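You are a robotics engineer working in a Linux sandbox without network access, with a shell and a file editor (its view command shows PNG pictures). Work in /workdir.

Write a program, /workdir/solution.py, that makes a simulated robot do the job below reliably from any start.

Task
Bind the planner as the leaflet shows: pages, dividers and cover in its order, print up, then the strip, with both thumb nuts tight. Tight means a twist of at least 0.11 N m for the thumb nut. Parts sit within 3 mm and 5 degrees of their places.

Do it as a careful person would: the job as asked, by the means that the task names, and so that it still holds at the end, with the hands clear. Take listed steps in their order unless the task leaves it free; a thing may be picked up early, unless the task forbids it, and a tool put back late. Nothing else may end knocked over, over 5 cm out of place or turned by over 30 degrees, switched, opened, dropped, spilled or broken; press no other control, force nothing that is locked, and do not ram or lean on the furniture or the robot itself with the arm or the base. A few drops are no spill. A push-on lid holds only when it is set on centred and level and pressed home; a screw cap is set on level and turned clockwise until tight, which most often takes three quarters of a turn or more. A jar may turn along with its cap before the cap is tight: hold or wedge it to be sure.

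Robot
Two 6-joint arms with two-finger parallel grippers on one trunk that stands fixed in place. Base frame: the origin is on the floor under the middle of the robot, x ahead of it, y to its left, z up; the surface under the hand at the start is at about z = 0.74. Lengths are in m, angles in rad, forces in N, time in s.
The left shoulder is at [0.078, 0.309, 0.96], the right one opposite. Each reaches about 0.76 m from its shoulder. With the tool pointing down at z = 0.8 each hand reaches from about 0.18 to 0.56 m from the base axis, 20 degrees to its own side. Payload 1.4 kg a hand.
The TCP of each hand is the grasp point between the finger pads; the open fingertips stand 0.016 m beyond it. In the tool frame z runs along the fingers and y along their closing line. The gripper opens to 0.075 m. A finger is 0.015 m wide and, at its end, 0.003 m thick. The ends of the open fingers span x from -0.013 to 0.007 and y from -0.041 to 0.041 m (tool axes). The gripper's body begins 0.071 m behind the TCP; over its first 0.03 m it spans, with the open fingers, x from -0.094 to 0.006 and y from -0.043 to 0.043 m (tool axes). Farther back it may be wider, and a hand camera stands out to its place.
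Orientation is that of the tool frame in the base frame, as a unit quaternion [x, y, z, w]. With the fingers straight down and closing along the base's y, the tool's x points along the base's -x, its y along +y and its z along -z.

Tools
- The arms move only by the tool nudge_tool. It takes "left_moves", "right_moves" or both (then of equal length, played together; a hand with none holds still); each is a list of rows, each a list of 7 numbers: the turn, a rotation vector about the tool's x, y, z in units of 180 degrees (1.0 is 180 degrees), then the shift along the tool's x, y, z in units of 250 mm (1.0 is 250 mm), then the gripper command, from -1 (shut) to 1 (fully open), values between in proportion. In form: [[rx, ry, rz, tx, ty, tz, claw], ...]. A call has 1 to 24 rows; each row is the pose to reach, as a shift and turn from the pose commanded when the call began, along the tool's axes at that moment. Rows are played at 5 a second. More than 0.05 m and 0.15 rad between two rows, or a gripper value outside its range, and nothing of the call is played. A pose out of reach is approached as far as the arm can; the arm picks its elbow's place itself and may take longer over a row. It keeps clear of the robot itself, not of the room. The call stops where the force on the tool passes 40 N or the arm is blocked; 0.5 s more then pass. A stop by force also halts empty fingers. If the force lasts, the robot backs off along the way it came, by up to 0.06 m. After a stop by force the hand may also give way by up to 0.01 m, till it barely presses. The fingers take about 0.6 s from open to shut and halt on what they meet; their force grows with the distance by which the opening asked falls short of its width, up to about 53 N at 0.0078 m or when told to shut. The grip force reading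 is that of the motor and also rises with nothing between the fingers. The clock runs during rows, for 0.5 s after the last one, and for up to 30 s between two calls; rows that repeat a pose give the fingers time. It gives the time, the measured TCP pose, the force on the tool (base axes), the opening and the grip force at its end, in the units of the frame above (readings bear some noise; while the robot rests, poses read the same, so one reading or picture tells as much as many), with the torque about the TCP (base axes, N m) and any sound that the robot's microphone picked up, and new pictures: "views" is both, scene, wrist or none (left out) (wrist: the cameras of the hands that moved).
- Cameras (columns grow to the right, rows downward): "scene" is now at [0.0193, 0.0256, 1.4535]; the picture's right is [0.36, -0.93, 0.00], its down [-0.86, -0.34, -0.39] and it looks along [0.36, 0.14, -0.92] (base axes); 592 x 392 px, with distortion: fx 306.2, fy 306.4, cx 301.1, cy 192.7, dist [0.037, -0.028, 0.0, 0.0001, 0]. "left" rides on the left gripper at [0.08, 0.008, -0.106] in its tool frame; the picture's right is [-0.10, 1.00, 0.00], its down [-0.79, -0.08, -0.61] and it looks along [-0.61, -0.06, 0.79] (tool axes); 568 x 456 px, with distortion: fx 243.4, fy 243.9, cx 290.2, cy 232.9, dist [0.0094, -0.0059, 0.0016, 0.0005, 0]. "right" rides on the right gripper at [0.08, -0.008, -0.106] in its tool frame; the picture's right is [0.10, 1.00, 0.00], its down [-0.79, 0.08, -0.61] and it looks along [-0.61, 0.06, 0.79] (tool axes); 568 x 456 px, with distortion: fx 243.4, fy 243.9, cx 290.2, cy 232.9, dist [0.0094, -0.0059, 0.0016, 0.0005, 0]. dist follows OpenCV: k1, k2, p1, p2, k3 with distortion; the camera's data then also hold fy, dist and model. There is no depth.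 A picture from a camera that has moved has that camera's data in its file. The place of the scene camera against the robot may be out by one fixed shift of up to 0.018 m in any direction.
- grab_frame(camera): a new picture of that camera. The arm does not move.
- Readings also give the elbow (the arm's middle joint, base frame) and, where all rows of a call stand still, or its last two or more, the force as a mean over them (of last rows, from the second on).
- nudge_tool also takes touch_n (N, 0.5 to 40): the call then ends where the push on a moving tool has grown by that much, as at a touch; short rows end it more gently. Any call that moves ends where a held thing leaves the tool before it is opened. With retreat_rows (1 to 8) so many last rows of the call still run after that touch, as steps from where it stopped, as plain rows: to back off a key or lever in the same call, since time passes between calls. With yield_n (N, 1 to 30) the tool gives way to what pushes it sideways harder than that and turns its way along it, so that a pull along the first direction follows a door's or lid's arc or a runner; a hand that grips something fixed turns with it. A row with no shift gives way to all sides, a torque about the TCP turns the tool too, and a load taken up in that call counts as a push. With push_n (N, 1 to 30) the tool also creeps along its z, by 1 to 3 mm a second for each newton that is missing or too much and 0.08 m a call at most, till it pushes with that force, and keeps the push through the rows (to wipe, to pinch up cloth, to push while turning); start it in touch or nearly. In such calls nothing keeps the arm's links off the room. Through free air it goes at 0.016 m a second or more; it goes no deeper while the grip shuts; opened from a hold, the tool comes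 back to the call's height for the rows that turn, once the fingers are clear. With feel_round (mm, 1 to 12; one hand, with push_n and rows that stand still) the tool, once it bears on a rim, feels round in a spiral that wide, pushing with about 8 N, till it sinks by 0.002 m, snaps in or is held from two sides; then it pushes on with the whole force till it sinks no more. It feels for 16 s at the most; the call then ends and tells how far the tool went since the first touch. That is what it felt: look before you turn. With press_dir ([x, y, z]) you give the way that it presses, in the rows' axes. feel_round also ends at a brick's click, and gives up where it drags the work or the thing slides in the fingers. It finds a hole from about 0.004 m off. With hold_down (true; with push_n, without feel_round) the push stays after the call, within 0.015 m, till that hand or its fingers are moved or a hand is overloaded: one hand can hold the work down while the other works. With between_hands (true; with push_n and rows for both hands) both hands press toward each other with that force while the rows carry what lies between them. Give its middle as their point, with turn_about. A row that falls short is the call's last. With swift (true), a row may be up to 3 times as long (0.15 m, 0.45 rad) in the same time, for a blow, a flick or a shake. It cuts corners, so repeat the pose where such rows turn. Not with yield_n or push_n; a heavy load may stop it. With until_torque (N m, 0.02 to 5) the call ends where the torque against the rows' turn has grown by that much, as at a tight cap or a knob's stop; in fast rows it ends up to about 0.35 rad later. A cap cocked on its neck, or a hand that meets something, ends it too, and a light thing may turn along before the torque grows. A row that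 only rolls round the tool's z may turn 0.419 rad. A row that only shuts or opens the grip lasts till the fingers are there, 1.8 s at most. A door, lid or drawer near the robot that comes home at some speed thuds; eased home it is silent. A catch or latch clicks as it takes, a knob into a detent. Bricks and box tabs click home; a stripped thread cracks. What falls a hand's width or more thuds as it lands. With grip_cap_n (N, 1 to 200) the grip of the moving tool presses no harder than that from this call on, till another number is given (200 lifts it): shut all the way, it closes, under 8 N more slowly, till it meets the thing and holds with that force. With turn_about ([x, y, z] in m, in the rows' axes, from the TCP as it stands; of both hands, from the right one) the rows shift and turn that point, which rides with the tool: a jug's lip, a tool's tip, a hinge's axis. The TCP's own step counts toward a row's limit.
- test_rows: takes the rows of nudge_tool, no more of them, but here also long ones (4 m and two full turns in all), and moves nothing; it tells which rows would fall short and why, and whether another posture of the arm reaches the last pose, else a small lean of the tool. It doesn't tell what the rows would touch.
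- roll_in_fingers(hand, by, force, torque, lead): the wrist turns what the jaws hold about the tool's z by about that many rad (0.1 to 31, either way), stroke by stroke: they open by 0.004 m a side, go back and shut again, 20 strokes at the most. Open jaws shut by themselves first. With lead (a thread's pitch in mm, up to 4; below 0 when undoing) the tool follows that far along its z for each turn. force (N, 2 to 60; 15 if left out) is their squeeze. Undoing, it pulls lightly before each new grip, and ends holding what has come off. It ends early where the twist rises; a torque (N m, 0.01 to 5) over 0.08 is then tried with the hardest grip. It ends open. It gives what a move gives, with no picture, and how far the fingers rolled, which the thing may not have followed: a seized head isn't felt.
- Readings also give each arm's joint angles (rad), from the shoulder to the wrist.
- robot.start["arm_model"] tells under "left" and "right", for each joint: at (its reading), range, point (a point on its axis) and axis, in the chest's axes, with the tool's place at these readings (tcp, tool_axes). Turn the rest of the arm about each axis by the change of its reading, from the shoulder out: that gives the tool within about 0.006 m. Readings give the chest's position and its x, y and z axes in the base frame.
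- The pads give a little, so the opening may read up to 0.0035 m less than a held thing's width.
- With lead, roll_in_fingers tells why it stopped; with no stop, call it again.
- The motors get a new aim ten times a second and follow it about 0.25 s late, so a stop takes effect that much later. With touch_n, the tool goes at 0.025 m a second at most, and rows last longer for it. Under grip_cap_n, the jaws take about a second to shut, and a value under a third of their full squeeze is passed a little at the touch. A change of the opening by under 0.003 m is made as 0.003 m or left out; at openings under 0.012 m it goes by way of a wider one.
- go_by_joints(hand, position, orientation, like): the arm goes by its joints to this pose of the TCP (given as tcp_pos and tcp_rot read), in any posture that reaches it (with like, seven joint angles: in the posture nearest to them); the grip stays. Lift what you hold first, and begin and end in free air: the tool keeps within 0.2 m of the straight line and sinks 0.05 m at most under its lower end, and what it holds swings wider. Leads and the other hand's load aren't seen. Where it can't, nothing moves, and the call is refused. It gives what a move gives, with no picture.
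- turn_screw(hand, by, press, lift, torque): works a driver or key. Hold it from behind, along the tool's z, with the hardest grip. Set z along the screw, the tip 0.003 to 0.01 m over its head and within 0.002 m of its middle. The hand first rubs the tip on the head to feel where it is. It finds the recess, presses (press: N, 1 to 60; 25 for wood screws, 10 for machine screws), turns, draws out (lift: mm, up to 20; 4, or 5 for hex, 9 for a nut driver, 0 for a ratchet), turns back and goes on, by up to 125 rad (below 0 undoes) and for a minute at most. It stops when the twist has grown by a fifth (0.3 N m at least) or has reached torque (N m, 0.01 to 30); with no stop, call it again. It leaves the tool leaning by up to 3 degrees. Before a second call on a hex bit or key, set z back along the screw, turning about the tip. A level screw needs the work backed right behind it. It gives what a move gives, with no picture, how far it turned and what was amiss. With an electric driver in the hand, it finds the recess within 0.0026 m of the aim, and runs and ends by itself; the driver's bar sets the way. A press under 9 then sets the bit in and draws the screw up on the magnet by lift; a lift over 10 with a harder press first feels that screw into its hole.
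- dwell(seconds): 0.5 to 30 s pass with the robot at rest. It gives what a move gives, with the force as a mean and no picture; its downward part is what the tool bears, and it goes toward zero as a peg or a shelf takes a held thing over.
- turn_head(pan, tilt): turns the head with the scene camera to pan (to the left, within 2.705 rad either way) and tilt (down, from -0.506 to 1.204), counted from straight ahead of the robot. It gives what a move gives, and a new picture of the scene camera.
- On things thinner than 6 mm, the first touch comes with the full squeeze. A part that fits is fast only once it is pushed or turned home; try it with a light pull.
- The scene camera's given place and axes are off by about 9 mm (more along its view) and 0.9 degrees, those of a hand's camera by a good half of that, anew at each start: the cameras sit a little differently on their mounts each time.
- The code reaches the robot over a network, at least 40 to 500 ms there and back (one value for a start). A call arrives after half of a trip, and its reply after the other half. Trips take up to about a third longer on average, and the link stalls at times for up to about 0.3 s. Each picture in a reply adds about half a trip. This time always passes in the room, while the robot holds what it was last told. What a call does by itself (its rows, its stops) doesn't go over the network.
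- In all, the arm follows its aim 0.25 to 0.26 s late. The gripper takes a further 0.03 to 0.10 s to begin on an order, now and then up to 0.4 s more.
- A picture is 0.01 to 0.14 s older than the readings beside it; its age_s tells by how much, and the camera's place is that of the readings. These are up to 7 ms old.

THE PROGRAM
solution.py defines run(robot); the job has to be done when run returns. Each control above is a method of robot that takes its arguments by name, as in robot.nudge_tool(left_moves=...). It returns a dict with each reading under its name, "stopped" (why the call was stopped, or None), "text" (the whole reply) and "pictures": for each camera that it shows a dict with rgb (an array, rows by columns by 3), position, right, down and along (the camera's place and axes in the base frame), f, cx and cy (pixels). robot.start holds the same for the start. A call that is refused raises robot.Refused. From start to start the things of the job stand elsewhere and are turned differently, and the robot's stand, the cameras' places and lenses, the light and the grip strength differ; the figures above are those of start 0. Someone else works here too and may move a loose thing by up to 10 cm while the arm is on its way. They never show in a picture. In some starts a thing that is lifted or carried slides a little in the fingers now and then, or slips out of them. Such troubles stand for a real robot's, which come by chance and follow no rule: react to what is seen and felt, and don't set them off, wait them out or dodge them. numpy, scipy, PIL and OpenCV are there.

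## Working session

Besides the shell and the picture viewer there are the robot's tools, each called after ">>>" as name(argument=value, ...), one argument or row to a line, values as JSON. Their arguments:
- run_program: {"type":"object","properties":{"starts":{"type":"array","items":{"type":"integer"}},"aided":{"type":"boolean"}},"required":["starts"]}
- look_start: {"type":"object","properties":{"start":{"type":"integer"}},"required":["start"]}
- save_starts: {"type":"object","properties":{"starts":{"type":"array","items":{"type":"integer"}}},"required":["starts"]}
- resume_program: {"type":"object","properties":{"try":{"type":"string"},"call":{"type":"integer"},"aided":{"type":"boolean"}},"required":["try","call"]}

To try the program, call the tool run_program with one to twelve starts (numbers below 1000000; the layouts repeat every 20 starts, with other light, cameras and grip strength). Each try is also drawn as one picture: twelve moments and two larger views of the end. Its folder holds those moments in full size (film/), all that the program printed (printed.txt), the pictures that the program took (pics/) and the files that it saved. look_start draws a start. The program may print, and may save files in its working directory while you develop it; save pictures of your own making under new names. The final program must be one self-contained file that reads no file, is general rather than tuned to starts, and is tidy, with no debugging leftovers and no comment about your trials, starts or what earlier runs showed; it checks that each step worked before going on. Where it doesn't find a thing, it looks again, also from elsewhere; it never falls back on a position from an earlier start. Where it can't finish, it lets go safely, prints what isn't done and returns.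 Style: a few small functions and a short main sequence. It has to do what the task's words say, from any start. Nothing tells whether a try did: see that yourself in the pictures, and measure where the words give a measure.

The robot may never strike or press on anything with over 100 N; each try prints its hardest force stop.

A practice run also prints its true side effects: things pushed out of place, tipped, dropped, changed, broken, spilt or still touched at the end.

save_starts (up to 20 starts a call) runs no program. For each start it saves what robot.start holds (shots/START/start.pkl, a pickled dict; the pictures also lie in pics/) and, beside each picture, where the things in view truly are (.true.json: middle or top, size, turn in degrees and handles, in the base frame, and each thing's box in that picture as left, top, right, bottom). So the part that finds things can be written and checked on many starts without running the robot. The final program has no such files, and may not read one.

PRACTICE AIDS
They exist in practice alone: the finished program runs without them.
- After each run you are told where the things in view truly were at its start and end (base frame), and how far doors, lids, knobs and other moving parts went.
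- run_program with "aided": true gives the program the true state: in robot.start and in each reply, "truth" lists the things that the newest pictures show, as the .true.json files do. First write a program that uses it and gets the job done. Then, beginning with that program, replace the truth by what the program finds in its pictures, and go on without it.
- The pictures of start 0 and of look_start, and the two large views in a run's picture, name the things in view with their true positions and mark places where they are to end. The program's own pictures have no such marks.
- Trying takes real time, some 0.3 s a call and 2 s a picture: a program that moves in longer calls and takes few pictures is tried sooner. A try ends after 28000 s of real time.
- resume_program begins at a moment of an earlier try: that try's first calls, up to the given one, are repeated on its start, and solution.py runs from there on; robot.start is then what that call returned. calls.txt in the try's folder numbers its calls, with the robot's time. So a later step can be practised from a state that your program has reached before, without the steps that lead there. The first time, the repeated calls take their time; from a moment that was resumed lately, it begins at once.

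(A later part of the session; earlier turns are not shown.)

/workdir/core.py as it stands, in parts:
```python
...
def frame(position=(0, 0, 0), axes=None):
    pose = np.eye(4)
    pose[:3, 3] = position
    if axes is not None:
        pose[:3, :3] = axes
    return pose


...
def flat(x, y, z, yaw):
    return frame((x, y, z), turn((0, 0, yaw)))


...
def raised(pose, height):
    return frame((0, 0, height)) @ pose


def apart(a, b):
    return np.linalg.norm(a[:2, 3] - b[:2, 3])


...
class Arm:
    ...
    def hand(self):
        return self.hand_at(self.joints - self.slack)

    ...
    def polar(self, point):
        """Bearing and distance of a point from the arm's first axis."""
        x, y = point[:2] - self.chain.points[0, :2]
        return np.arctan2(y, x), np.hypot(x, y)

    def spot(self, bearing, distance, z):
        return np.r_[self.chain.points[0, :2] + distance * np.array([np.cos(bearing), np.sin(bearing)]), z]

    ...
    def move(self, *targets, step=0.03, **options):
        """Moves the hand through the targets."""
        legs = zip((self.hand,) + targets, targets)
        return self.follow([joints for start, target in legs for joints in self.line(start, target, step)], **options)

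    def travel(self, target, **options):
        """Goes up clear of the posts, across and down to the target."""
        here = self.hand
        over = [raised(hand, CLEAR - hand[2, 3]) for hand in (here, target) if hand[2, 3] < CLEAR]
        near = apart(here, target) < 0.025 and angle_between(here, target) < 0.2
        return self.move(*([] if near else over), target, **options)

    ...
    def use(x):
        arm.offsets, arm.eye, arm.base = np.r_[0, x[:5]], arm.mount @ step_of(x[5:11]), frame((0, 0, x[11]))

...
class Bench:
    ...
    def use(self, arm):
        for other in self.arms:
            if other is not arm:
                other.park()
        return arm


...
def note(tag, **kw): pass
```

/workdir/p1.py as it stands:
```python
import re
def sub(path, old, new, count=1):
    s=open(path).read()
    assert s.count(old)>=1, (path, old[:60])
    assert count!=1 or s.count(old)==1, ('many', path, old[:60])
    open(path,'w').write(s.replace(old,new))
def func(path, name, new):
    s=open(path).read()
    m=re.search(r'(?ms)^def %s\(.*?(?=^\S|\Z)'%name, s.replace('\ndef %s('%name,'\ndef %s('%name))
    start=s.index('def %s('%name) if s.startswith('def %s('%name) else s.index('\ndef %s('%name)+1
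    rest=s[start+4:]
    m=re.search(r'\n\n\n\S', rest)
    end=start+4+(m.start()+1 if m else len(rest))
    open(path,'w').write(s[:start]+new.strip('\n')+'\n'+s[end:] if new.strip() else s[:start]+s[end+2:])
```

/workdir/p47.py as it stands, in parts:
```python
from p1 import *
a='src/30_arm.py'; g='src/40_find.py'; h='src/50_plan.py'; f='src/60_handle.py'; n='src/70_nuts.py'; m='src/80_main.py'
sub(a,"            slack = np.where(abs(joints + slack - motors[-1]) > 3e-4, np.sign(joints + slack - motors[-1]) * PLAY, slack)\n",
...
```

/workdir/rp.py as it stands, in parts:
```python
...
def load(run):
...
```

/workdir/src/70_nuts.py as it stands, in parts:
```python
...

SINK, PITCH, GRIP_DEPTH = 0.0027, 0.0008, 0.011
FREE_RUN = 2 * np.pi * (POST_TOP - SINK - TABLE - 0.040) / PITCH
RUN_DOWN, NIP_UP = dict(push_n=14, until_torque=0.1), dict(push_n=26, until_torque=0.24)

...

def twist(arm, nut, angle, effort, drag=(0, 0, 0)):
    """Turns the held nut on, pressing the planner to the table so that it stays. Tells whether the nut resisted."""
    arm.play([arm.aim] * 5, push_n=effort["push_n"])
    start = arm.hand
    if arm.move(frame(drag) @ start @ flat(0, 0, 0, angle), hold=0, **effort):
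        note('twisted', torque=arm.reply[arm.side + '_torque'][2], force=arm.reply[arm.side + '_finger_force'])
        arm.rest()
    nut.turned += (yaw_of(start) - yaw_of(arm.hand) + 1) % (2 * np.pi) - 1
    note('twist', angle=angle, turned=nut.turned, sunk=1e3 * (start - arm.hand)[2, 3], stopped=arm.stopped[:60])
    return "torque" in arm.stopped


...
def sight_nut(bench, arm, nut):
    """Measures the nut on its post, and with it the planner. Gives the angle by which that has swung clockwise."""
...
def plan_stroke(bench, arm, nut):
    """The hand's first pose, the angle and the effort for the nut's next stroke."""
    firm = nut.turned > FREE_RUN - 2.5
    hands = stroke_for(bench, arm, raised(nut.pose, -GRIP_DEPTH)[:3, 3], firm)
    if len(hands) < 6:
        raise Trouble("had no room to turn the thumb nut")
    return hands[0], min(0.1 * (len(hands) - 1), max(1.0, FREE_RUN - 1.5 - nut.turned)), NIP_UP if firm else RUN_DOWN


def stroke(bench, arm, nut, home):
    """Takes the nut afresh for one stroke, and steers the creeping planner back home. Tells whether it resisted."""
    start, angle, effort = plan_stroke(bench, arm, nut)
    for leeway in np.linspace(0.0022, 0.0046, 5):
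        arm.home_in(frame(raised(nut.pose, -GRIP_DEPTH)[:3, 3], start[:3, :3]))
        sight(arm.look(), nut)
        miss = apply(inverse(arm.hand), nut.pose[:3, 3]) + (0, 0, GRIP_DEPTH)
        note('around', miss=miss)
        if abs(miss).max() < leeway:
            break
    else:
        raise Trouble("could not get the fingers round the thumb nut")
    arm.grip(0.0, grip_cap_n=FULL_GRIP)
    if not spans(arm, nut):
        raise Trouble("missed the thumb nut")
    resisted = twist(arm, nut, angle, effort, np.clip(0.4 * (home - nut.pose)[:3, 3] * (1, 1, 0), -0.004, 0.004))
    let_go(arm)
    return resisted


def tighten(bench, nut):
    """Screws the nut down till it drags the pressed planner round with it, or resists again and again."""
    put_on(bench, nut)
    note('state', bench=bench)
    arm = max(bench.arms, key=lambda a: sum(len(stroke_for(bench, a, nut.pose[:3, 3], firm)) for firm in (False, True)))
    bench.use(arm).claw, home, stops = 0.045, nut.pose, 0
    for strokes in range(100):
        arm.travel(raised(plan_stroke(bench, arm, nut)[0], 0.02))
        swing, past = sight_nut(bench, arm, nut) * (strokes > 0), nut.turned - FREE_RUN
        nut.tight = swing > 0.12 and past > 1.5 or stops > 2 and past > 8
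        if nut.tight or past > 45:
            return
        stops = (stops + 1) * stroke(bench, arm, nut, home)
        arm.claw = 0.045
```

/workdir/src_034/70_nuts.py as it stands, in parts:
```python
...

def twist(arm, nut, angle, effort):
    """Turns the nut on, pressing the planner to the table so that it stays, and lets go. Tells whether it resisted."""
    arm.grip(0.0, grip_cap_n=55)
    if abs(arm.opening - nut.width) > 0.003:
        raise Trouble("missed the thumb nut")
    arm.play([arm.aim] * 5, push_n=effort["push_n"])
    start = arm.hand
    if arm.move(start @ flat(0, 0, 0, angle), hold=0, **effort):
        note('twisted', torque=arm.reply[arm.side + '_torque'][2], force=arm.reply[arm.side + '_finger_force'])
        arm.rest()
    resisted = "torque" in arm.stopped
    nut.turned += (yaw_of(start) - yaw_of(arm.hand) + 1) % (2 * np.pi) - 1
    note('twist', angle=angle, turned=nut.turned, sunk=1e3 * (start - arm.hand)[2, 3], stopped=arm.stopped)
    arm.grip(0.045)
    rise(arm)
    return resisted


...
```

```bash
cd /workdir && cat src/60_handle.py
```

```text
# ---------------------------------------------------------------- handling

NUT_SEAT = NUT_HEIGHT + 0.002
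DODGES = [(0, 0), (1, 0), (-1, 0), (0.5, 0.9), (0.5, -0.9), (1.9, 0), (-0.5, 0.9), (-0.5, -0.9), (-1.9, 0)]


def sight(picture, part, radius=0.0):
    """Measures the resting part afresh."""
    guesses = [part.pose]
    if radius:
        _, found = find_shapes(picture, part, part.pose[:2, 3], radius, part.pose[2, 3])[0]
        guesses.append(same_way_round(found, part.pose) @ inverse(levelled(part.pose)) @ part.pose)
    pose, share = fit_best(picture, part, guesses, spreads(0.01, 0.004, 0.01 + 0.2 * tilt_of(part.pose), 0.05))
    note('sight', name=part.name, share=share, pose=pose, was=part.pose)
    if share < (0.25 if part.round and apart(pose, part.pose) < 0.0025 else 0.55):
        raise Trouble(f"could not make out the {part.name}")
    part.pose = pose if tilt_of(pose) > 0.05 else flat(*pose[:3, 3], yaw_of(part.pose if part.round else pose))


def spans(arm, part):
    """Whether the shut fingers stand as far apart as the part is wide."""
    return abs(arm.opening + 0.001 - part.width) < 0.002


def holds_load(arm):
    return arm.load is not None and spans(arm, arm.load)


def check_hold(arm):
    if not holds_load(arm):
        raise Trouble(f"lost hold of the {arm.load.name}")


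def reach_around(arm, part, grasp, depth, threading):
    """Lowers the open fingers on both sides of the part till they are deep enough or stand on something."""
    push = 0.0
    for leeway in np.linspace(0.003, 0.0035 if threading else 0.0055, 6) + 0.001 * (not part.round):
        arm.move(raised(part.pose @ grasp, -depth - push), step=0.008, learn=0)
        sight(arm.look(), part)
        miss = apply(inverse(part.pose), arm.hand[:3, 3]) - grasp[:3, 3]
        note('grasp', name=part.name, miss=miss, depth=depth)
        if abs(miss[:2]).max() > leeway:
            arm.move(raised(part.pose @ grasp, 0.008))
            push = 0.0
        elif -miss[2] > max(depth - 0.002, 0.6 * depth):
            return arm.relax() if -miss[2] > depth - 0.0005 else None
        elif push and -miss[2] > min(0.7 * part.thick - 0.001, 0.45 * depth):
            return None
        elif push > 0.007:
            break
        else:
            push += min(depth + miss[2], 0.004)
    raise Trouble(f"could not get the fingers round the {part.name}")


def pick_up(bench, arm, part, grasp, threading):
    """Takes hold of the part, looking again at each stage of the way down."""
    bench.use(arm).claw = claw_for(part)
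    depth = grasp_depth(bench, part, threading)
    part.tried.append(part.pose @ grasp)
    for height, radius in ((0.045, 0.03), (0.008, 0)):
        if arm.room(raised(part.pose @ grasp, height)) < 0 or not arm.travel(raised(part.pose @ grasp, height)):
            raise Trouble(f"could not reach the {part.name}")
        sight(arm.look(), part, radius)
    reach_around(arm, part, grasp, depth, threading)
    held = inverse(arm.hand) @ part.pose
    held[1, 3] = 0
    if part.round and threading:
        held[2, 3] = -NUT_SEAT
    arm.grip(0.0, grip_cap_n=FULL_GRIP if part.round and threading else 10)
    note('gripped', name=part.name, opening=arm.opening)
    arm.load, arm.grasp = part, inverse(held)
    check_hold(arm)


def holding(arm, pose):
    """The hand's pose that brings its load to that pose."""
    return arm.placing(arm.load, pose, arm.grasp)


def carry(arm, pose):
    reached = arm.travel(holding(arm, pose), step=0.025)
    check_hold(arm)
    if not reached:
        raise Trouble(f"was stopped while carrying the {arm.load.name}")


def measure_load(arm):
    """Measures how the part sits in the hand. Gives the picture, with the part masked."""
    part, picture = arm.load, arm.look()
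    check_hold(arm)
    spread = spreads(0.004, 0.0002 if part.round else 0.004, 0.08, 0.04)
    pose, share = fit_part(picture, part, arm.carried, spread, reaches=(16, 10, 6, 3))
    note('load', name=part.name, share=share, slip=numbers_of(inverse(arm.carried) @ pose))
    if share < 0.55:
        raise Trouble(f"could not make out the {part.name} in the hand")
    arm.grasp = inverse(pose) @ arm.hand
    picture.hide(box(pose, part), 2)
    return picture


def rise(arm):
    arm.move(raised(arm.hand, max(0.01, CLEAR + 0.005 - arm.hand[2, 3])), step=0.012)


def let_go(arm):
    """Opens the hand a little and draws it straight up."""
    arm.grip(min(OPEN, arm.opening + 0.013))
    arm.load = None
    rise(arm)


def set_down(arm, pose):
    """Lays the held part down at that pose."""
    carry(arm, raised(pose, 0.012))
    arm.move(holding(arm, raised(pose, -0.003)), step=0.005, learn=0)
    arm.load.pose = pose
    let_go(arm)


def shift(bench, part, goal):
    """Moves the part to the goal with one hold."""
    _, arm, grasp = best_hold(part, holds(bench, part, part.pose, False), goal)
    if arm is None:
        raise Trouble(f"found no way to move the {part.name}")
    pick_up(bench, arm, part, grasp, False)
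    set_down(arm, goal)
    locate(bench, part, arm)


def rake(bench, part):
    """Draws a sheet that lies too far away for any hold nearer, with the fingertips behind its far edge."""
    def behind(way, gap, z):
        far = np.sign(np.sin(arm.polar(part.pose[:3, 3])[0] - yaw_of(part.pose)))
        edge = levelled(part.pose) @ flat(way[0], far * (part.width / 2 + gap), z, far * np.pi / 2)
        return edge @ pointing(0, way[1])

    arm = bench.use(bench.nearest(part.pose))
    way = max(itertools.product((0, 0.015, -0.015, 0.03, -0.03), (0.26, 0.4, 0.52, 0.65, 0.72)),
              key=lambda way: min(arm.ease(behind(way, 0.011, 0)), 0.12) - 0.5 * abs(way[0]) - 0.1 * way[1])
    note('rake', way=way, ease=arm.ease(behind(way, 0.011, 0)))
    if part.round or arm.ease(behind(way, 0.011, 0)) < 0:
        raise Missing(f"the {part.name} is out of reach")
    arm.claw = 0.05 + 0.6 * abs(way[0])
    for height, radius in ((0.04, 0.03), (0.01, 0)):
        arm.travel(behind(way, 0.011, height))
        sight(arm.look(), part, radius)
    arm.move(behind(way, 0.011, -0.004), behind(way, -0.016, -0.004), step=0.008, learn=0)
    rise(arm)
    locate(bench, part, arm)


def bring_nearer(bench, part, goal, threading):
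    """Moves the part to a place from which it is easier to take it to the goal."""
    spot = stopover(bench, part, goal, threading)
    if spot is None:
        rake(bench, part)
    else:
        shift(bench, part, spot)


def hold_for(bench, part, goal, threading):
    """The arm and grasp that take the part to the goal, after bringing it within reach first if need be."""
    for _ in range(5):
        _, arm, grasp = best_hold(part, holds(bench, part, part.pose, threading), goal)
        if arm is not None:
            return arm, grasp
        bring_nearer(bench, part, goal, threading)
    raise Trouble(f"found no way to reach the {part.name}")


def settle_planner(bench):
    """Moves the planner to where both arms can work on it, unless it lies well."""
    top = bench.top()
    locate(bench, top)
    goal = work_pose(bench)
    note('work', pose=goal, was=top.pose)
    if goal is not top.pose and top.name != "strip":
        hold_for(bench, top, goal, False)
        shift(bench, top, goal)


# ---------------------------------------------------------------- binding

def measure_planner(bench, arm, part, grasp):
    """Measures the planner with the empty hand, from where it is going to hold the part over the posts."""
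    def hover(height):
        return arm.placing(part, raised(over_posts(bench, part), height - part.thick), grasp)

    bench.use(arm).claw = OPEN
    arm.travel(hover(0.04))
    try:
        sight(arm.look(), bench.top(), 0.03)
    except Trouble:
        settle_planner(bench)
        raise
    arm.home_in(hover(0.001))
    picture = arm.look()
    sight(picture, bench.top())
    if part.round:
        part.post = find_post(picture, bench.top(), (np.copysign(HOLE_X, part.post[0]), 0.0))


def mark(bench, arm):
    """Where to bring the held part: over the posts, but a little to another side after each miss."""
    part = arm.load
    dodge = turn((0, 0, yaw_of(arm.hand @ pointing(0)))) @ (*DODGES[part.misses % len(DODGES)], 0)
    return frame(dodge * (0.0009 if part.round else 0.0016)) @ over_posts(bench, part)


def misses_posts(bench, arm, planner):
    """From one picture: how far each hole's lower mouth is from its post's tip, in the planner's axes."""
    picture, top, part = measure_load(arm), bench.top(), arm.load
    pose, share = fit_part(picture, top, planner, spreads(0.0007, 0.0003, 0.001, 0.002), reaches=(4,))
    note('planner', share=share, moved=numbers_of(inverse(planner) @ pose))
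    top.pose = levelled(pose) if share > 0.5 else planner
    misses = apply(inverse(mark(bench, arm)) @ arm.carried, holes(part)) - holes(part)
    note('misses', misses=misses)
    return misses


def line_up(bench, arm, planner):
    """Brings the held part's holes just over the posts. Gives their height above the tips."""
    part, height = arm.load, 0.003
    carry(arm, raised(over_posts(bench, part, planner), 0.018))
    misses = misses_posts(bench, arm, planner)
    for leeway in np.linspace(*(0.0004, 0.0013) if part.round else (0.0007, 0.0019), 7):
        hand = holding(arm, raised(mark(bench, arm), height))
        if arm.room(hand) < 0:
            raise Trouble(f"the {part.name} has turned in the fingers")
        arm.home_in(hand)
        misses = misses_posts(bench, arm, planner)
        if np.linalg.norm(misses[:, :2], axis=1).max() < leeway:
            break
        height += 0.002 * (misses[:, 2].min() < 0)
    return misses[:, 2].mean()


def thread(bench, arm):
    """Slides the held sheet down the posts and lets go of it just over the others."""
    part, planner = arm.load, bench.top().pose
    for _ in range(4):
        height = line_up(bench, arm, planner)
        arm.move(raised(arm.hand, -height - 0.007), step=0.005, learn=0)
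        if misses_posts(bench, arm, planner)[:, 2].max() < -0.003:
            break
        part.misses += 1
        arm.move(raised(arm.hand, 0.018), step=0.008, hold=1)
    else:
        raise Trouble(f"could not get the {part.name} on the posts")
    way, short = POST_TOP - bench.level(bench.top()), max(-arm.grasp[2, 3] - part.thick + 0.001, 0.002)
    arm.move(holding(arm, raised(mark(bench, arm), short - way)), step=0.006, learn=0)
    if misses_posts(bench, arm, planner)[:, 2].max() > -0.004:
        raise Trouble(f"could not slide the {part.name} down the posts")
    part.pose = raised(over_posts(bench, part), -way)
    let_go(arm)


def is_seated(bench, arm, part):
    """Sees whether the sheet lies flat on the others, the first one with the posts through it, and notes its pose."""
    seat = raised(over_posts(bench, part), bench.level(bench.top()) - POST_TOP)
    for _ in range(3):
        picture = arm.look()
        pose, share = fit_part(picture, part, same_way_round(part.pose, seat), spreads(0.005, 0.004, 0.03, 0.05))
        miss = numbers_of(inverse(seat) @ pose)
        note('seat', name=part.name, share=share, miss=miss)
        threaded = len(bench.bound) > 1 or hole_marks(picture, replace(part, on_posts=True), pose) > 0.5
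        if share > 0.55 and threaded and (abs(miss) < spreads(0.011, 0.0045, 0.05, 0.12)).all():
            part.pose = levelled(pose)
            return True
        arm.move(raised(arm.hand, 0.02))
    return False


def fetch(bench, part):
    """Takes the part in a way that suits the posts. Gives the arm."""
    if part.round or touches_planner(bench, part):
        bring_nearer(bench, part, over_posts(bench, part), True)
    arm, grasp = hold_for(bench, part, over_posts(bench, part), True)
    measure_planner(bench, arm, part, grasp)
    pick_up(bench, arm, part, grasp, True)
    return arm


def bind(bench, part):
    """Puts one sheet on the posts, unless it has dropped onto them."""
    locate(bench, part)
    arm = min(bench.arms, key=lambda a: apart(a.hand, part.pose))
    if not (touches_planner(bench, part) and is_seated(bench, arm, part)):
        arm = fetch(bench, part)
        thread(bench, arm)
        if not is_seated(bench, arm, part):
            raise Trouble(f"could not seat the {part.name}")
    part.on_posts = True
    bench.bound.append(part)
```

```bash
cd /workdir && cat > t81.py <<'EOF'
import sys,lg,glob,os,numpy as np
from core import *
for run in sorted(os.path.basename(p) for p in glob.glob('runs/04[345]_*')):
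    st,log=lg.load(run,False)
    seq=[];cur=None
    for e in log:
        if e['call']=='nudge_tool': side='left' if 'left_moves' in e['kw'] else 'right'; r=e['r']
        if e.get('tag')=='state': cur=[];seq.append(cur)
        if e.get('tag')=='twist' and cur is not None:
            p=np.array(r[side+'_tcp_pos'][:2]); ax=np.array(st['arm_model'][side]['point'][0][:2])
            cur.append((side[0],p,np.linalg.norm(p-ax)))
    print(run,' | '.join('%s n=%d d %.3f->%.3f (max %.3f) moved %.0f'%(c[0][0],len(c),c[0][2],c[-1][2],max(x[2] for x in c),1e3*np.linalg.norm(c[-1][1]-c[0][1])) for c in seq if len(c)>6))
EOF
python3 t81.py
```

```text
043_start63 l n=30 d 0.376->0.375 (max 0.396) moved 22
043_start64 l n=18 d 0.367->0.380 (max 0.384) moved 19 | l n=18 d 0.448->0.474 (max 0.474) moved 31
043_start68 l n=18 d 0.252->0.264 (max 0.265) moved 17 | l n=24 d 0.301->0.304 (max 0.318) moved 24
043_start74 l n=22 d 0.273->0.280 (max 0.291) moved 20 | l n=28 d 0.363->0.367 (max 0.383) moved 17
044_start66 l n=19 d 0.294->0.312 (max 0.312) moved 18 | l n=18 d 0.406->0.437 (max 0.437) moved 32
044_start69 l n=26 d 0.339->0.357 (max 0.360) moved 21 | l n=24 d 0.346->0.372 (max 0.372) moved 27
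044_start75 l n=17 d 0.283->0.303 (max 0.303) moved 27 | l n=24 d 0.361->0.360 (max 0.381) moved 23
044_start77 l n=29 d 0.295->0.314 (max 0.320) moved 40 | l n=19 d 0.290->0.314 (max 0.314) moved 25
044_start78 l n=17 d 0.310->0.337 (max 0.337) moved 28 | l n=24 d 0.346->0.374 (max 0.377) moved 31
045_start62 l n=25 d 0.320->0.330 (max 0.337) moved 16 | l n=23 d 0.401->0.424 (max 0.431) moved 25
045_start65 l n=18 d 0.332->0.353 (max 0.353) moved 24 | l n=24 d 0.388->0.389 (max 0.409) moved 13
045_start67 l n=24 d 0.256->0.249 (max 0.265) moved 14 | l n=28 d 0.347->0.325 (max 0.365) moved 28
045_start71 l n=22 d 0.252->0.259 (max 0.267) moved 21 | l n=18 d 0.368->0.395 (max 0.395) moved 31
045_start72 l n=22 d 0.221->0.242 (max 0.242) moved 20 | l n=28 d 0.287->0.278 (max 0.303) moved 30
045_start83 l n=26 d 0.375->0.384 (max 0.393) moved 15 | l n=32 d 0.469->0.503 (max 0.503) moved 40
```

```bash
cd /workdir && cat > p40.py <<'EOF'
from p1 import sub,func
f='src/70_nuts.py'
sub(f,'def twist(arm, nut, angle, effort, drag=(0, 0, 0)):','def twist(arm, nut, angle, effort):')
sub(f,'arm.move(frame(drag) @ start @ flat(0, 0, 0, angle)','arm.move(start @ flat(0, 0, 0, angle)')
sub(f,'if len(hands) < 6:','if len(hands) < 3:')
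sub(f,'''def stroke(bench, arm, nut, home):
    """Takes the nut afresh for one stroke, and steers the creeping planner back home. Tells whether it resisted."""''',
'''def stroke(bench, arm, nut, drag):
    """Takes the nut afresh, draws the planner along by the drag, and turns once. Tells whether the nut resisted."""''')
sub(f,'''    resisted = twist(arm, nut, angle, effort, np.clip(0.4 * (home - nut.pose)[:3, 3] * (1, 1, 0), -0.004, 0.004))
''','''    if drag.any():
        arm.move(frame(drag) @ arm.hand, step=0.006, learn=0)
        note('drag', drag=drag, got=arm.hand[:3, 3] - nut.pose[:3, 3])
        nut.pose = frame((*arm.hand[:2, 3], nut.pose[2, 3]), nut.pose[:3, :3])
    resisted = twist(arm, nut, angle, effort)
''')
sub(f,'''    bench.use(arm).claw, home, stops = 0.045, nut.pose, 0
    for strokes in range(100):
        arm.travel(raised(plan_stroke(bench, arm, nut)[0], 0.02))
        swing, past = sight_nut(bench, arm, nut) * (strokes > 0), nut.turned - FREE_RUN
''','''    bearing, distance = arm.polar(nut.pose[:3, 3])
    home = frame(arm.spot(bearing, min(distance, TURNING_REACH), 0))
    bench.use(arm).claw, stops, strayed = 0.045, 0, True
    for _ in range(100):
        arm.travel(raised(plan_stroke(bench, arm, nut)[0], 0.02))
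        swing, past = sight_nut(bench, arm, nut) * (not strayed), nut.turned - FREE_RUN
''')
sub(f,'''        stops = (stops + 1) * stroke(bench, arm, nut, home)
''','''        strayed = apart(home, nut.pose) > 0.012
        stops = (stops + 1) * stroke(bench, arm, nut, (home - nut.pose)[:3, 3] * (strayed, strayed, 0))
''')
sub(f,'''    """Screws the nut down till it drags the pressed planner round with it, or resists again and again."""''',
'''    """Screws the nut down till it swings the pressed planner round or keeps resisting, holding the planner near home."""''')
sub(f,'SINK, PITCH, GRIP_DEPTH = 0.0027, 0.0008, 0.011\n','SINK, PITCH, GRIP_DEPTH = 0.0027, 0.0008, 0.011\nTURNING_REACH = 0.46\n')
EOF
cp -r src src_045 && python3 p40.py && python3 build.py && python3 lint.py; python3 t76.py 045_start71 045_start72 045_start62 045_start67 045_start65 2>&1 | cut -c1-220 | head -70
```

```text
undefined []
1604 121 """Screws the nut down till it swings the pressed planner round or kee
1665 lines
045_start71 | #144 sight strip 0.45 ; #144 TROUBLE could not make out the strip
045_start72 | #76 load yellow divider 0.68 ; #129 TROUBLE could not slide the strip down the posts ; #144 load strip 0.63 ; #145 load strip 0.69 ; #146 load strip 0.66 ; #147 load strip 0.64 ; #148 load strip 0.60 ; #149
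045_start62 | #29 hints strip [0.49, 0.3] ; 79 STOP stopped in row 10 (left hand): the held thing left the tool; the comma ; #33 TROUBLE lost hold of the back cover ; #58 seat green divider [0. 1. 3. 5. 4. 3.] ; #139 gra
045_start67 | #64 seat green divider [-2. -4. -1. -1. -1. 59.] ; #127 TROUBLE lost hold of the front cover ; #186 sight thumb nut 0.60
045_start65 | #145 sight thumb nut 0.56
```

```bash
cd /workdir && cat src/40_find.py
```

```text
# ---------------------------------------------------------------- finding things

LOOKOUTS = {"left": [(0.29, 0.5), (0.49, 0.5), (0.49, 0.22), (0.29, 0.22)],
            "right": [(0.29, -0.22), (0.49, -0.22), (0.49, 0.02), (0.29, 0.02)]}
BESIDE_STRIP = Part("cover beside the strip", "purple with print", 0.002, width=0.037, on_posts=True)
TO_STRIP = frame((0, 0.0275, 0.005))


class Bench:
    """The two arms and what is known about the things on the table."""

    def __init__(self, robot):
        self.arms = [Arm(robot, side) for side in LOOKOUTS]
        colours = ("green", "yellow", "pink")
        self.blocks = [Part(colour + " pages", "pale " + colour, 0.008) for colour in colours]
        self.dividers = [Part(colour + " divider", colour, 0.002) for colour in colours]
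        self.sheets = [*itertools.chain(*zip(self.blocks, self.dividers)),
                       Part("front cover", "purple", 0.002, printed=True),
                       Part("strip", "wood", 0.005, width=0.018, hole_y=0.0)]
        self.nuts = [Part("thumb nut", "brass", NUT_HEIGHT, 0.02, 0.02, NUT_RADIUS, 0.0, (x, 0.0))
                     for x in (-HOLE_X, HOLE_X)]
        self.bound = [Part("back cover", "purple", 0.0025, on_posts=True)]
        self.trays, self.racks, self.rails = [], [], []

    def loose(self):
        return [part for part in self.sheets + self.nuts if not part.on_posts]

    def top(self):
        """The topmost sheet on the posts; its pose stands for the whole planner."""
        return self.bound[-1]

    def planner(self):
        """The planner with all that is on it, as a block that reaches up to the tops of the nuts."""
        top = self.top()
        PLANNER.pose = levelled(top.pose @ frame((0, top.hole_y - HOLE_Y, 0)), POST_TOP + 0.011)
        return PLANNER

    def level(self, part):
        """The height at which the part's top face is looked for."""
        if part in self.bound:
            return TABLE + sum(under.thick for under in self.bound[:self.bound.index(part) + 1])
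        return part.pose[2, 3] if part.on_posts else part.thick + (TABLE + 0.002 if part.round else RAILS)

    def nearest(self, pose):
        return min(self.arms, key=lambda arm: arm.polar(pose[:3, 3])[1])

    def use(self, arm):
        for other in self.arms:
            if other is not arm:
                other.park()
        return arm


def match_covering(picture, part, score, rough):
    """The (quality, pose) of a sheet that lies on top of others on the posts, where its height is known."""
    guesses = [rough] + ([levelled(part.pose, rough[2, 3])] if apart(rough, part.pose) < 0.05 else [])
    pose, share = fit_best(picture, part, guesses, spreads(0.01, 0.001, 0.005, 0.05), (10, 5, 3))
    return min(1.0, 1.6 * share) * score * (share > 0.35), same_way_round(pose, part.pose)


def match_sheet(picture, part, score, rough, tilts):
    """The (quality, pose) of a sheet near the rough pose, turned so that its holes are where they show."""
    guesses = [rough @ step_of((0, 0, 0, tilt, 0, 0)) for tilt in tilts]
    pose, share = fit_best(picture, part, guesses, spreads(0.01, 0.008, 0.03 + max(tilts) / 2, 0.05), (10, 5, 3))
    if share < 0.5 or part.tint == "purple" and shows_print(picture, part, pose) != part.printed:
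        return 0.0, pose
    marks, pose = max(((hole_marks(picture, part, p), p) for p in (pose, pose @ HALF_TURN)), key=lambda m: m[0])
    return share * score * np.clip(0.5 + 4 * marks, 0.5, 1), pose


def matches(picture, part, middle, radius, z, count=1, tilts=(0,)):
    """Where the part may lie within the radius, best first, as (quality, pose). The cover tells the bound strip."""
    if part.name == "strip" and part.on_posts:
        cover = replace(BESIDE_STRIP, pose=part.pose @ inverse(TO_STRIP))
        return [(quality, pose @ TO_STRIP) for quality, pose in matches(picture, cover, middle, radius, z - part.thick)]
    found = []
    for score, rough in find_shapes(picture, part, middle[:2], radius, z, count):
        if score < 0.33:
            break
        if part.round:
            pose, share = fit_nut(picture, part, rough, 0.003, (6, 3))
            found.append((share * min(1.0, score + 0.25), pose))
        elif part.on_posts and part.name != "back cover":
            found.append(match_covering(picture, part, score, rough))
        else:
            found.append(match_sheet(picture, part, score, rough, tilts))
    return sorted([match for match in found if match[0] > 0.3], key=lambda match: -match[0])


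def sightings(bench, picture, part, middle, radius):
    """The matches for the part, less those that the planner, a divider's corner or the other nut would explain."""
    if part.width < 0.03 and not part.on_posts and len(bench.bound) > 1:
        picture.hide(box(bench.planner().pose, PLANNER))
    found = matches(picture, part, middle, radius, bench.level(part), 4 if part.round else 2)
    others = [other for other in bench.dividers + bench.nuts
              if part.round and other is not part and not (part.on_posts or other.on_posts or other.pose is None)]
    return [match for match in found if all(beyond(other, other.pose, match[1][:3, 3]) > 0.012 for other in others)]


def sightings_on_planner(bench, picture, part):
    """The matches for a part that has fallen on the planner, where it may lean on the posts."""
    level, middle = bench.level(bench.top()) + part.thick, bench.planner().pose[:3, 3]
    found = [match for z in ([level - 0.003] if part.round else [level, (level + POST_TOP) / 2])
             for match in matches(picture, part, middle, 0.09, z, 2, (0, 0.4, -0.4))]
    if part.round:
        return [(quality, pose) for quality, pose in found if beyond(PLANNER, PLANNER.pose, pose[:3, 3]) < 0
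                and all(apart(pose, over_posts(bench, nut)) > 0.015 for nut in bench.nuts if nut.on_posts)]
    return found


def distinct(found):
    """The poses of the best matches at different places, best first."""
    places = []
    for _, pose in sorted(found, key=lambda match: -match[0]):
        if all(apart(pose, place) > 0.025 for place in places):
            places.append(pose)
    return places


def survey(bench, shift=0.0):
    """Pictures of the whole table, taken by both hands from above."""
    pictures = []
    for arm in bench.arms:
        for x, y in LOOKOUTS[bench.use(arm).side]:
            hand = arm.view(np.array((x + shift, y + shift, TABLE)), 0.31, 8 * shift, 0.1 + 0.15 * (x > 0.4))
            if hand is not None:
                arm.travel(hand, step=0.04)
                pictures.append(arm.look())
    return pictures


def hints(bench, pictures, part):
    """The places where the pictures seem to show the part, best first."""
    found = []
    for picture in pictures:
        ray = picture.pose[:3, :3] @ (0, -0.3, 1)
        middle = picture.pose[:3, 3] + ray * (TABLE - picture.pose[2, 3]) / ray[2]
        found += sightings(bench, picture, part, middle, 0.26)
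    note('hints', name=part.name, found=sorted(found, key=lambda match: -match[0]))
    return distinct(found)


def close_look(bench, part, place, arm=None, yaw=0.0):
    """The poses in which a close look at the place shows the part, nearest first."""
    arm = bench.use(arm or bench.nearest(place))
    maybe_fallen = not part.on_posts and apart(place, bench.planner().pose) < 0.08
    hand = arm.view(place[:3, 3], 0.235 if maybe_fallen or part is bench.top() else 0.19, yaw)
    if hand is None:
        return []
    arm.travel(hand)
    picture = arm.look()
    found = sightings_on_planner(bench, picture, part) if maybe_fallen else []
    found = distinct(match for match in found + sightings(bench, picture, part, place[:3, 3], 0.12) if match[0] > 0.4)
    note('inspect', name=part.name, side=arm.side, hint=place, found=found)
    return sorted(found, key=lambda pose: apart(pose, place))


def inspect(bench, part, hint, arm=None, yaw=0.0):
    """Tells whether the part is at the place or nearby, and notes its pose."""
    found = close_look(bench, part, hint, arm, yaw)
    if found and apart(found[0], hint) > 0.03:
        found = close_look(bench, part, found[0], arm, yaw)
    if found:
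        part.pose = found[0]
    return bool(found)


def locate(bench, part, arm=None):
    """Looks for the part where it was, then all over the table and on the planner, then from other sides."""
    if part.pose is not None and inspect(bench, part, part.pose, arm):
        return
    for shift in (0.0, 0.05, -0.05):
        places = hints(bench, survey(bench, shift), part)[:4] + ([] if part.on_posts else [bench.top().pose])
        if any(inspect(bench, part, place, yaw=16 * shift) for place in places):
            return
    raise Missing(f"the {part.name} was not found")


def calibrate_on(bench, arm, parts):
    """Calibrates the arm on whichever of the parts it sees best."""
    for bearing in (0.4, 0.0, 0.8, -0.4):
        middle = bench.use(arm).spot(bearing, 0.35, TABLE)
        arm.travel(arm.view(middle, 0.33), step=0.04)
        picture = arm.look()
        picture.white = picture.find_white()
        found = [(quality - 2 * abs(arm.polar(pose[:3, 3])[1] - 0.36), part, pose) for part in parts
                 for quality, pose in matches(picture, part, middle, 0.25, bench.level(part)) if quality > 0.45]
        if found:
            _, part, pose = max(found, key=lambda match: match[0])
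            part.pose, arm.white = levelled(pose, bench.level(part)), picture.white
            if calibrate(arm, part):
                return
    raise Missing(f"the {arm.side} hand's camera could not be calibrated")


def map_trays(bench):
    """Tells from the sheets where their trays stand, and the rails on which they rest."""
    bench.racks = [part.pose for part in bench.sheets]
    for part, side in itertools.product(bench.sheets, (1, -1)):
        pose = levelled(part.pose, RAILS) @ frame((side * (0.043 if part.width > 0.03 else 0.037), 0, 0))
        bench.rails.append(Part("rail", "wood", 0.008, 0.006, part.width + 0.034, 0.001, pose=pose))
    for parts in (bench.blocks, bench.dividers):
        x, y, yaw = np.median([(*part.pose[:2, 3], yaw_of(part.pose)) for part in parts], 0)
        bench.trays.append(Part("tray", "grey", 0.012, 0.3, 0.28, pose=flat(x, y, RAILS, yaw) @ frame((0.056, 0, 0))))


def take_stock(bench):
    """Calibrates both arms and finds the parts and their trays."""
    for arm, parts in zip(bench.arms, (bench.blocks, bench.dividers)):
        calibrate_on(bench, arm, parts)
    pictures = survey(bench)
    for part in bench.bound + bench.sheets:
        part.pose = next(iter(hints(bench, pictures, part)), None)
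    for nut, pose in zip(bench.nuts, hints(bench, pictures, bench.nuts[0])):
        nut.pose = pose
    for part in bench.bound + bench.sheets + bench.nuts:
        if part.pose is None:
            locate(bench, part)
    map_trays(bench)
```

```bash
cd /workdir && python3 t76.py 045_start72 045_start62 2>&1 | fold -w 220; python3 tr.py 045_start72 misses load trouble seat planner gripped | awk -F'#' '$2+0>=120 && $2+0<=158' | cut -c1-200
```

```text
045_start72 | #76 load yellow divider 0.68 ; #129 TROUBLE could not slide the strip down the posts ; #144 load strip 0.63 ; #145 load strip 0.69 ; #146 load strip 0.66 ; #147 load strip 0.64 ; #148 load strip 0.60 ; #149
 load strip 0.65 ; #150 load strip 0.65 ; #150 TROUBLE could not slide the strip down the posts
045_start62 | #29 hints strip [0.49, 0.3] ; 79 STOP stopped in row 10 (left hand): the held thing left the tool; the comma ; #33 TROUBLE lost hold of the back cover ; #58 seat green divider [0. 1. 3. 5. 4. 3.] ; #139 gra
sp thumb nut x3
332#124 gripped strip opening=0.0174
335#125 load strip share=0.978 slip=2.1 -0.0 -1.4 -0.9 -25.4 -2.7
335#125 planner share=0.868 moved=0.5 -0.4 0.1 -0.0 0.0 0.1
335#125 misses misses=0.9 -0.2 15.0 0.9 -0.6 17.2
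338#126 load strip share=0.989 slip=-0.1 0.1 0.2 -1.3 1.8 0.1
338#126 planner share=0.841 moved=0.1 0.0 -0.1 0.0 -0.1 0.0
338#126 misses misses=-0.6 -0.8 3.0 -0.6 -0.6 2.6
341#127 load strip share=0.967 slip=0.0 0.0 -0.0 4.6 -0.2 0.2
341#127 planner share=0.746 moved=0.3 -0.1 0.0 0.0 -0.0 -0.2
341#127 misses misses=0.3 -0.1 3.1 0.3 0.1 3.0
343#128 load strip share=0.978 slip=-0.3 0.0 0.2 -4.5 5.9 -0.2
343#128 planner share=0.804 moved=-0.2 0.7 -0.1 0.0 -0.0 -0.2
343#128 misses misses=1.0 1.5 -3.1 1.0 1.7 -3.8
345#129 load strip share=0.944 slip=0.1 0.1 0.9 -3.0 9.5 3.3
345#129 planner share=0.821 moved=0.8 0.5 0.0 0.0 0.0 -0.2
345#129 misses misses=0.1 1.2 -3.5 0.1 1.6 -4.0
345#129 trouble could not slide the strip down the posts
372#136 gripped strip opening=0.0174
375#137 load strip share=0.978 slip=2.2 0.0 -2.6 5.4 27.7 0.9
375#137 planner share=0.948 moved=0.4 -0.6 0.1 -0.0 0.1 0.6
375#137 misses misses=3.4 -1.3 17.4 3.3 -1.1 14.7
378#138 load strip share=0.822 slip=0.2 -0.1 -0.3 -5.1 1.6 -0.2
378#138 planner share=0.879 moved=0.2 -0.4 0.0 -0.0 0.0 0.4
378#138 misses misses=0.7 -0.3 2.8 0.7 -0.7 2.9
381#139 load strip share=0.778 slip=0.1 -0.0 -0.2 -1.4 -0.6 0.6
381#139 planner share=0.786 moved=0.2 -0.2 0.0 0.0 0.0 0.2
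381#139 misses misses=-0.6 -0.2 2.2 -0.6 -0.1 2.3
383#140 load strip share=0.934 slip=-0.4 0.1 -0.8 -4.8 85.0 -2.4
383#140 planner share=0.768 moved=-0.2 -0.3 -0.0 -0.0 0.0 0.5
383#140 misses misses=-0.2 0.9 -1.9 -0.6 0.2 -11.0
386#141 load strip share=0.924 slip=-0.1 0.1 -0.1 12.0 9.7 0.6
386#141 planner share=0.938 moved=-0.2 0.6 -0.1 0.1 -0.0 0.1
386#141 misses misses=-2.2 0.2 18.2 -2.2 0.5 16.9
389#142 load strip share=0.934 slip=-0.4 0.0 0.3 14.8 1.8 0.3
389#142 planner share=0.847 moved=-0.1 -0.4 -0.0 0.0 0.0 0.3
389#142 misses misses=-0.3 1.0 3.1 -0.3 1.0 2.6
392#143 load strip share=0.978 slip=1.1 -0.2 -0.9 -14.5 -6.6 2.1
392#143 planner share=0.861 moved=-0.9 -0.4 0.0 -0.0 0.0 0.4
392#143 misses misses=1.7 -0.6 2.0 1.7 -0.2 2.6
395#144 load strip share=0.633 slip=-1.0 -0.9 -3.8 0.7 72.3 -15.8
395#144 planner share=0.812 moved=-0.1 -0.3 0.0 0.0 0.0 0.4
395#144 misses misses=-1.5 -0.7 2.4 -1.7 -2.1 -5.0
398#145 load strip share=0.689 slip=0.2 -0.1 -0.3 0.3 -1.8 -0.4
398#145 planner share=0.923 moved=-0.9 -0.2 -0.1 0.0 -0.0 0.7
398#145 misses misses=0.2 -0.5 5.3 0.2 -0.8 5.6
400#146 load strip share=0.659 slip=0.3 0.3 -0.5 -18.8 71.4 1.4
400#146 planner share=0.767 moved=-0.9 0.2 -0.1 0.0 -0.0 0.5
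400#146 misses misses=1.6 1.0 -2.7 1.4 0.6 -9.7
403#147 load strip share=0.644 slip=-0.2 -0.1 -0.5 2.6 -6.3 1.1
403#147 planner share=0.935 moved=-0.2 0.6 -0.2 0.1 -0.0 0.4
403#147 misses misses=1.9 -1.5 17.9 1.9 -1.5 18.1
406#148 load strip share=0.602 slip=-1.3 0.1 1.0 5.2 6.9 -1.8
406#148 planner share=0.841 moved=-0.6 0.3 -0.2 0.0 -0.0 0.4
406#148 misses misses=-0.1 0.5 3.7 -0.1 -0.1 2.8
408#149 load strip share=0.648 slip=0.3 0.0 -1.0 5.9 49.0 2.8
408#149 planner share=0.525 moved=-0.2 1.0 -0.1 0.0 0.0 0.2
408#149 misses misses=0.6 0.8 -3.1 0.4 0.8 -8.9
410#150 load strip share=0.652 slip=0.5 0.2 0.4 -14.1 60.8 3.2
410#150 planner share=0.5 moved=-0.1 1.3 -0.2 0.1 0.0 0.2
410#150 misses misses=1.2 2.0 -3.5 1.0 1.6 -8.7
410#150 trouble could not slide the strip down the posts
435#156 gripped strip opening=0.0174
438#157 load strip share=0.96 slip=1.1 -0.1 -1.8 0.7 -25.8 -0.2
438#157 planner share=0.786 moved=0.3 -0.6 0.2 -0.1 0.0 -0.1
438#157 misses misses=3.4 -0.6 13.9 3.4 -0.6 16.7
441#158 load strip share=0.96 slip=0.0 0.1 0.1 -0.8 1.3 0.4
441#158 planner share=0.78 moved=1.0 -0.6 0.1 -0.0 0.0 -0.4
441#158 misses misses=-2.0 0.3 3.3 -2.0 0.3 2.5
```

```bash
cd /workdir && python3 - <<'EOF'
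from p1 import sub
f='src/70_nuts.py'
sub(f,'''    """Screws the nut down till it swings the pressed planner round or keeps resisting, holding the planner near home."""''',
'''    """Screws the nut down till it swings the pressed planner round with it, or resists again and again."""''')
EOF
python3 build.py && python3 lint.py && sed -n '/^def plan_stroke/,$p' src/70_nuts.py && python3 build.py dev
```

```text
undefined []
1665 lines
def plan_stroke(bench, arm, nut):
    """The hand's first pose, the angle and the effort for the nut's next stroke."""
    firm = nut.turned > FREE_RUN - 2.5
    hands = stroke_for(bench, arm, raised(nut.pose, -GRIP_DEPTH)[:3, 3], firm)
    if len(hands) < 3:
        raise Trouble("had no room to turn the thumb nut")
    return hands[0], min(0.1 * (len(hands) - 1), max(1.0, FREE_RUN - 1.5 - nut.turned)), NIP_UP if firm else RUN_DOWN


def stroke(bench, arm, nut, drag):
    """Takes the nut afresh, draws the planner along by the drag, and turns once. Tells whether the nut resisted."""
    start, angle, effort = plan_stroke(bench, arm, nut)
    for leeway in np.linspace(0.0022, 0.0046, 5):
        arm.home_in(frame(raised(nut.pose, -GRIP_DEPTH)[:3, 3], start[:3, :3]))
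        sight(arm.look(), nut)
        miss = apply(inverse(arm.hand), nut.pose[:3, 3]) + (0, 0, GRIP_DEPTH)
        note('around', miss=miss)
        if abs(miss).max() < leeway:
            break
    else:
        raise Trouble("could not get the fingers round the thumb nut")
    arm.grip(0.0, grip_cap_n=FULL_GRIP)
    if not spans(arm, nut):
        raise Trouble("missed the thumb nut")
    if drag.any():
        arm.move(frame(drag) @ arm.hand, step=0.006, learn=0)
        note('drag', drag=drag, got=arm.hand[:3, 3] - nut.pose[:3, 3])
        nut.pose = frame((*arm.hand[:2, 3], nut.pose[2, 3]), nut.pose[:3, :3])
    resisted = twist(arm, nut, angle, effort)
    let_go(arm)
    return resisted


def tighten(bench, nut):
    """Screws the nut down till it swings the pressed planner round with it, or resists again and again."""
    put_on(bench, nut)
    note('state', bench=bench)
    arm = max(bench.arms, key=lambda a: sum(len(stroke_for(bench, a, nut.pose[:3, 3], firm)) for firm in (False, True)))
    bearing, distance = arm.polar(nut.pose[:3, 3])
    home = frame(arm.spot(bearing, min(distance, TURNING_REACH), 0))
    bench.use(arm).claw, stops, strayed = 0.045, 0, True
    for _ in range(100):
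        arm.travel(raised(plan_stroke(bench, arm, nut)[0], 0.02))
        swing, past = sight_nut(bench, arm, nut) * (not strayed), nut.turned - FREE_RUN
        nut.tight = swing > 0.12 and past > 1.5 or stops > 2 and past > 8
        if nut.tight or past > 45:
            return
        strayed = apart(home, nut.pose) > 0.012
        stops = (stops + 1) * stroke(bench, arm, nut, (home - nut.pose)[:3, 3] * (strayed, strayed, 0))
        arm.claw = 0.045
```

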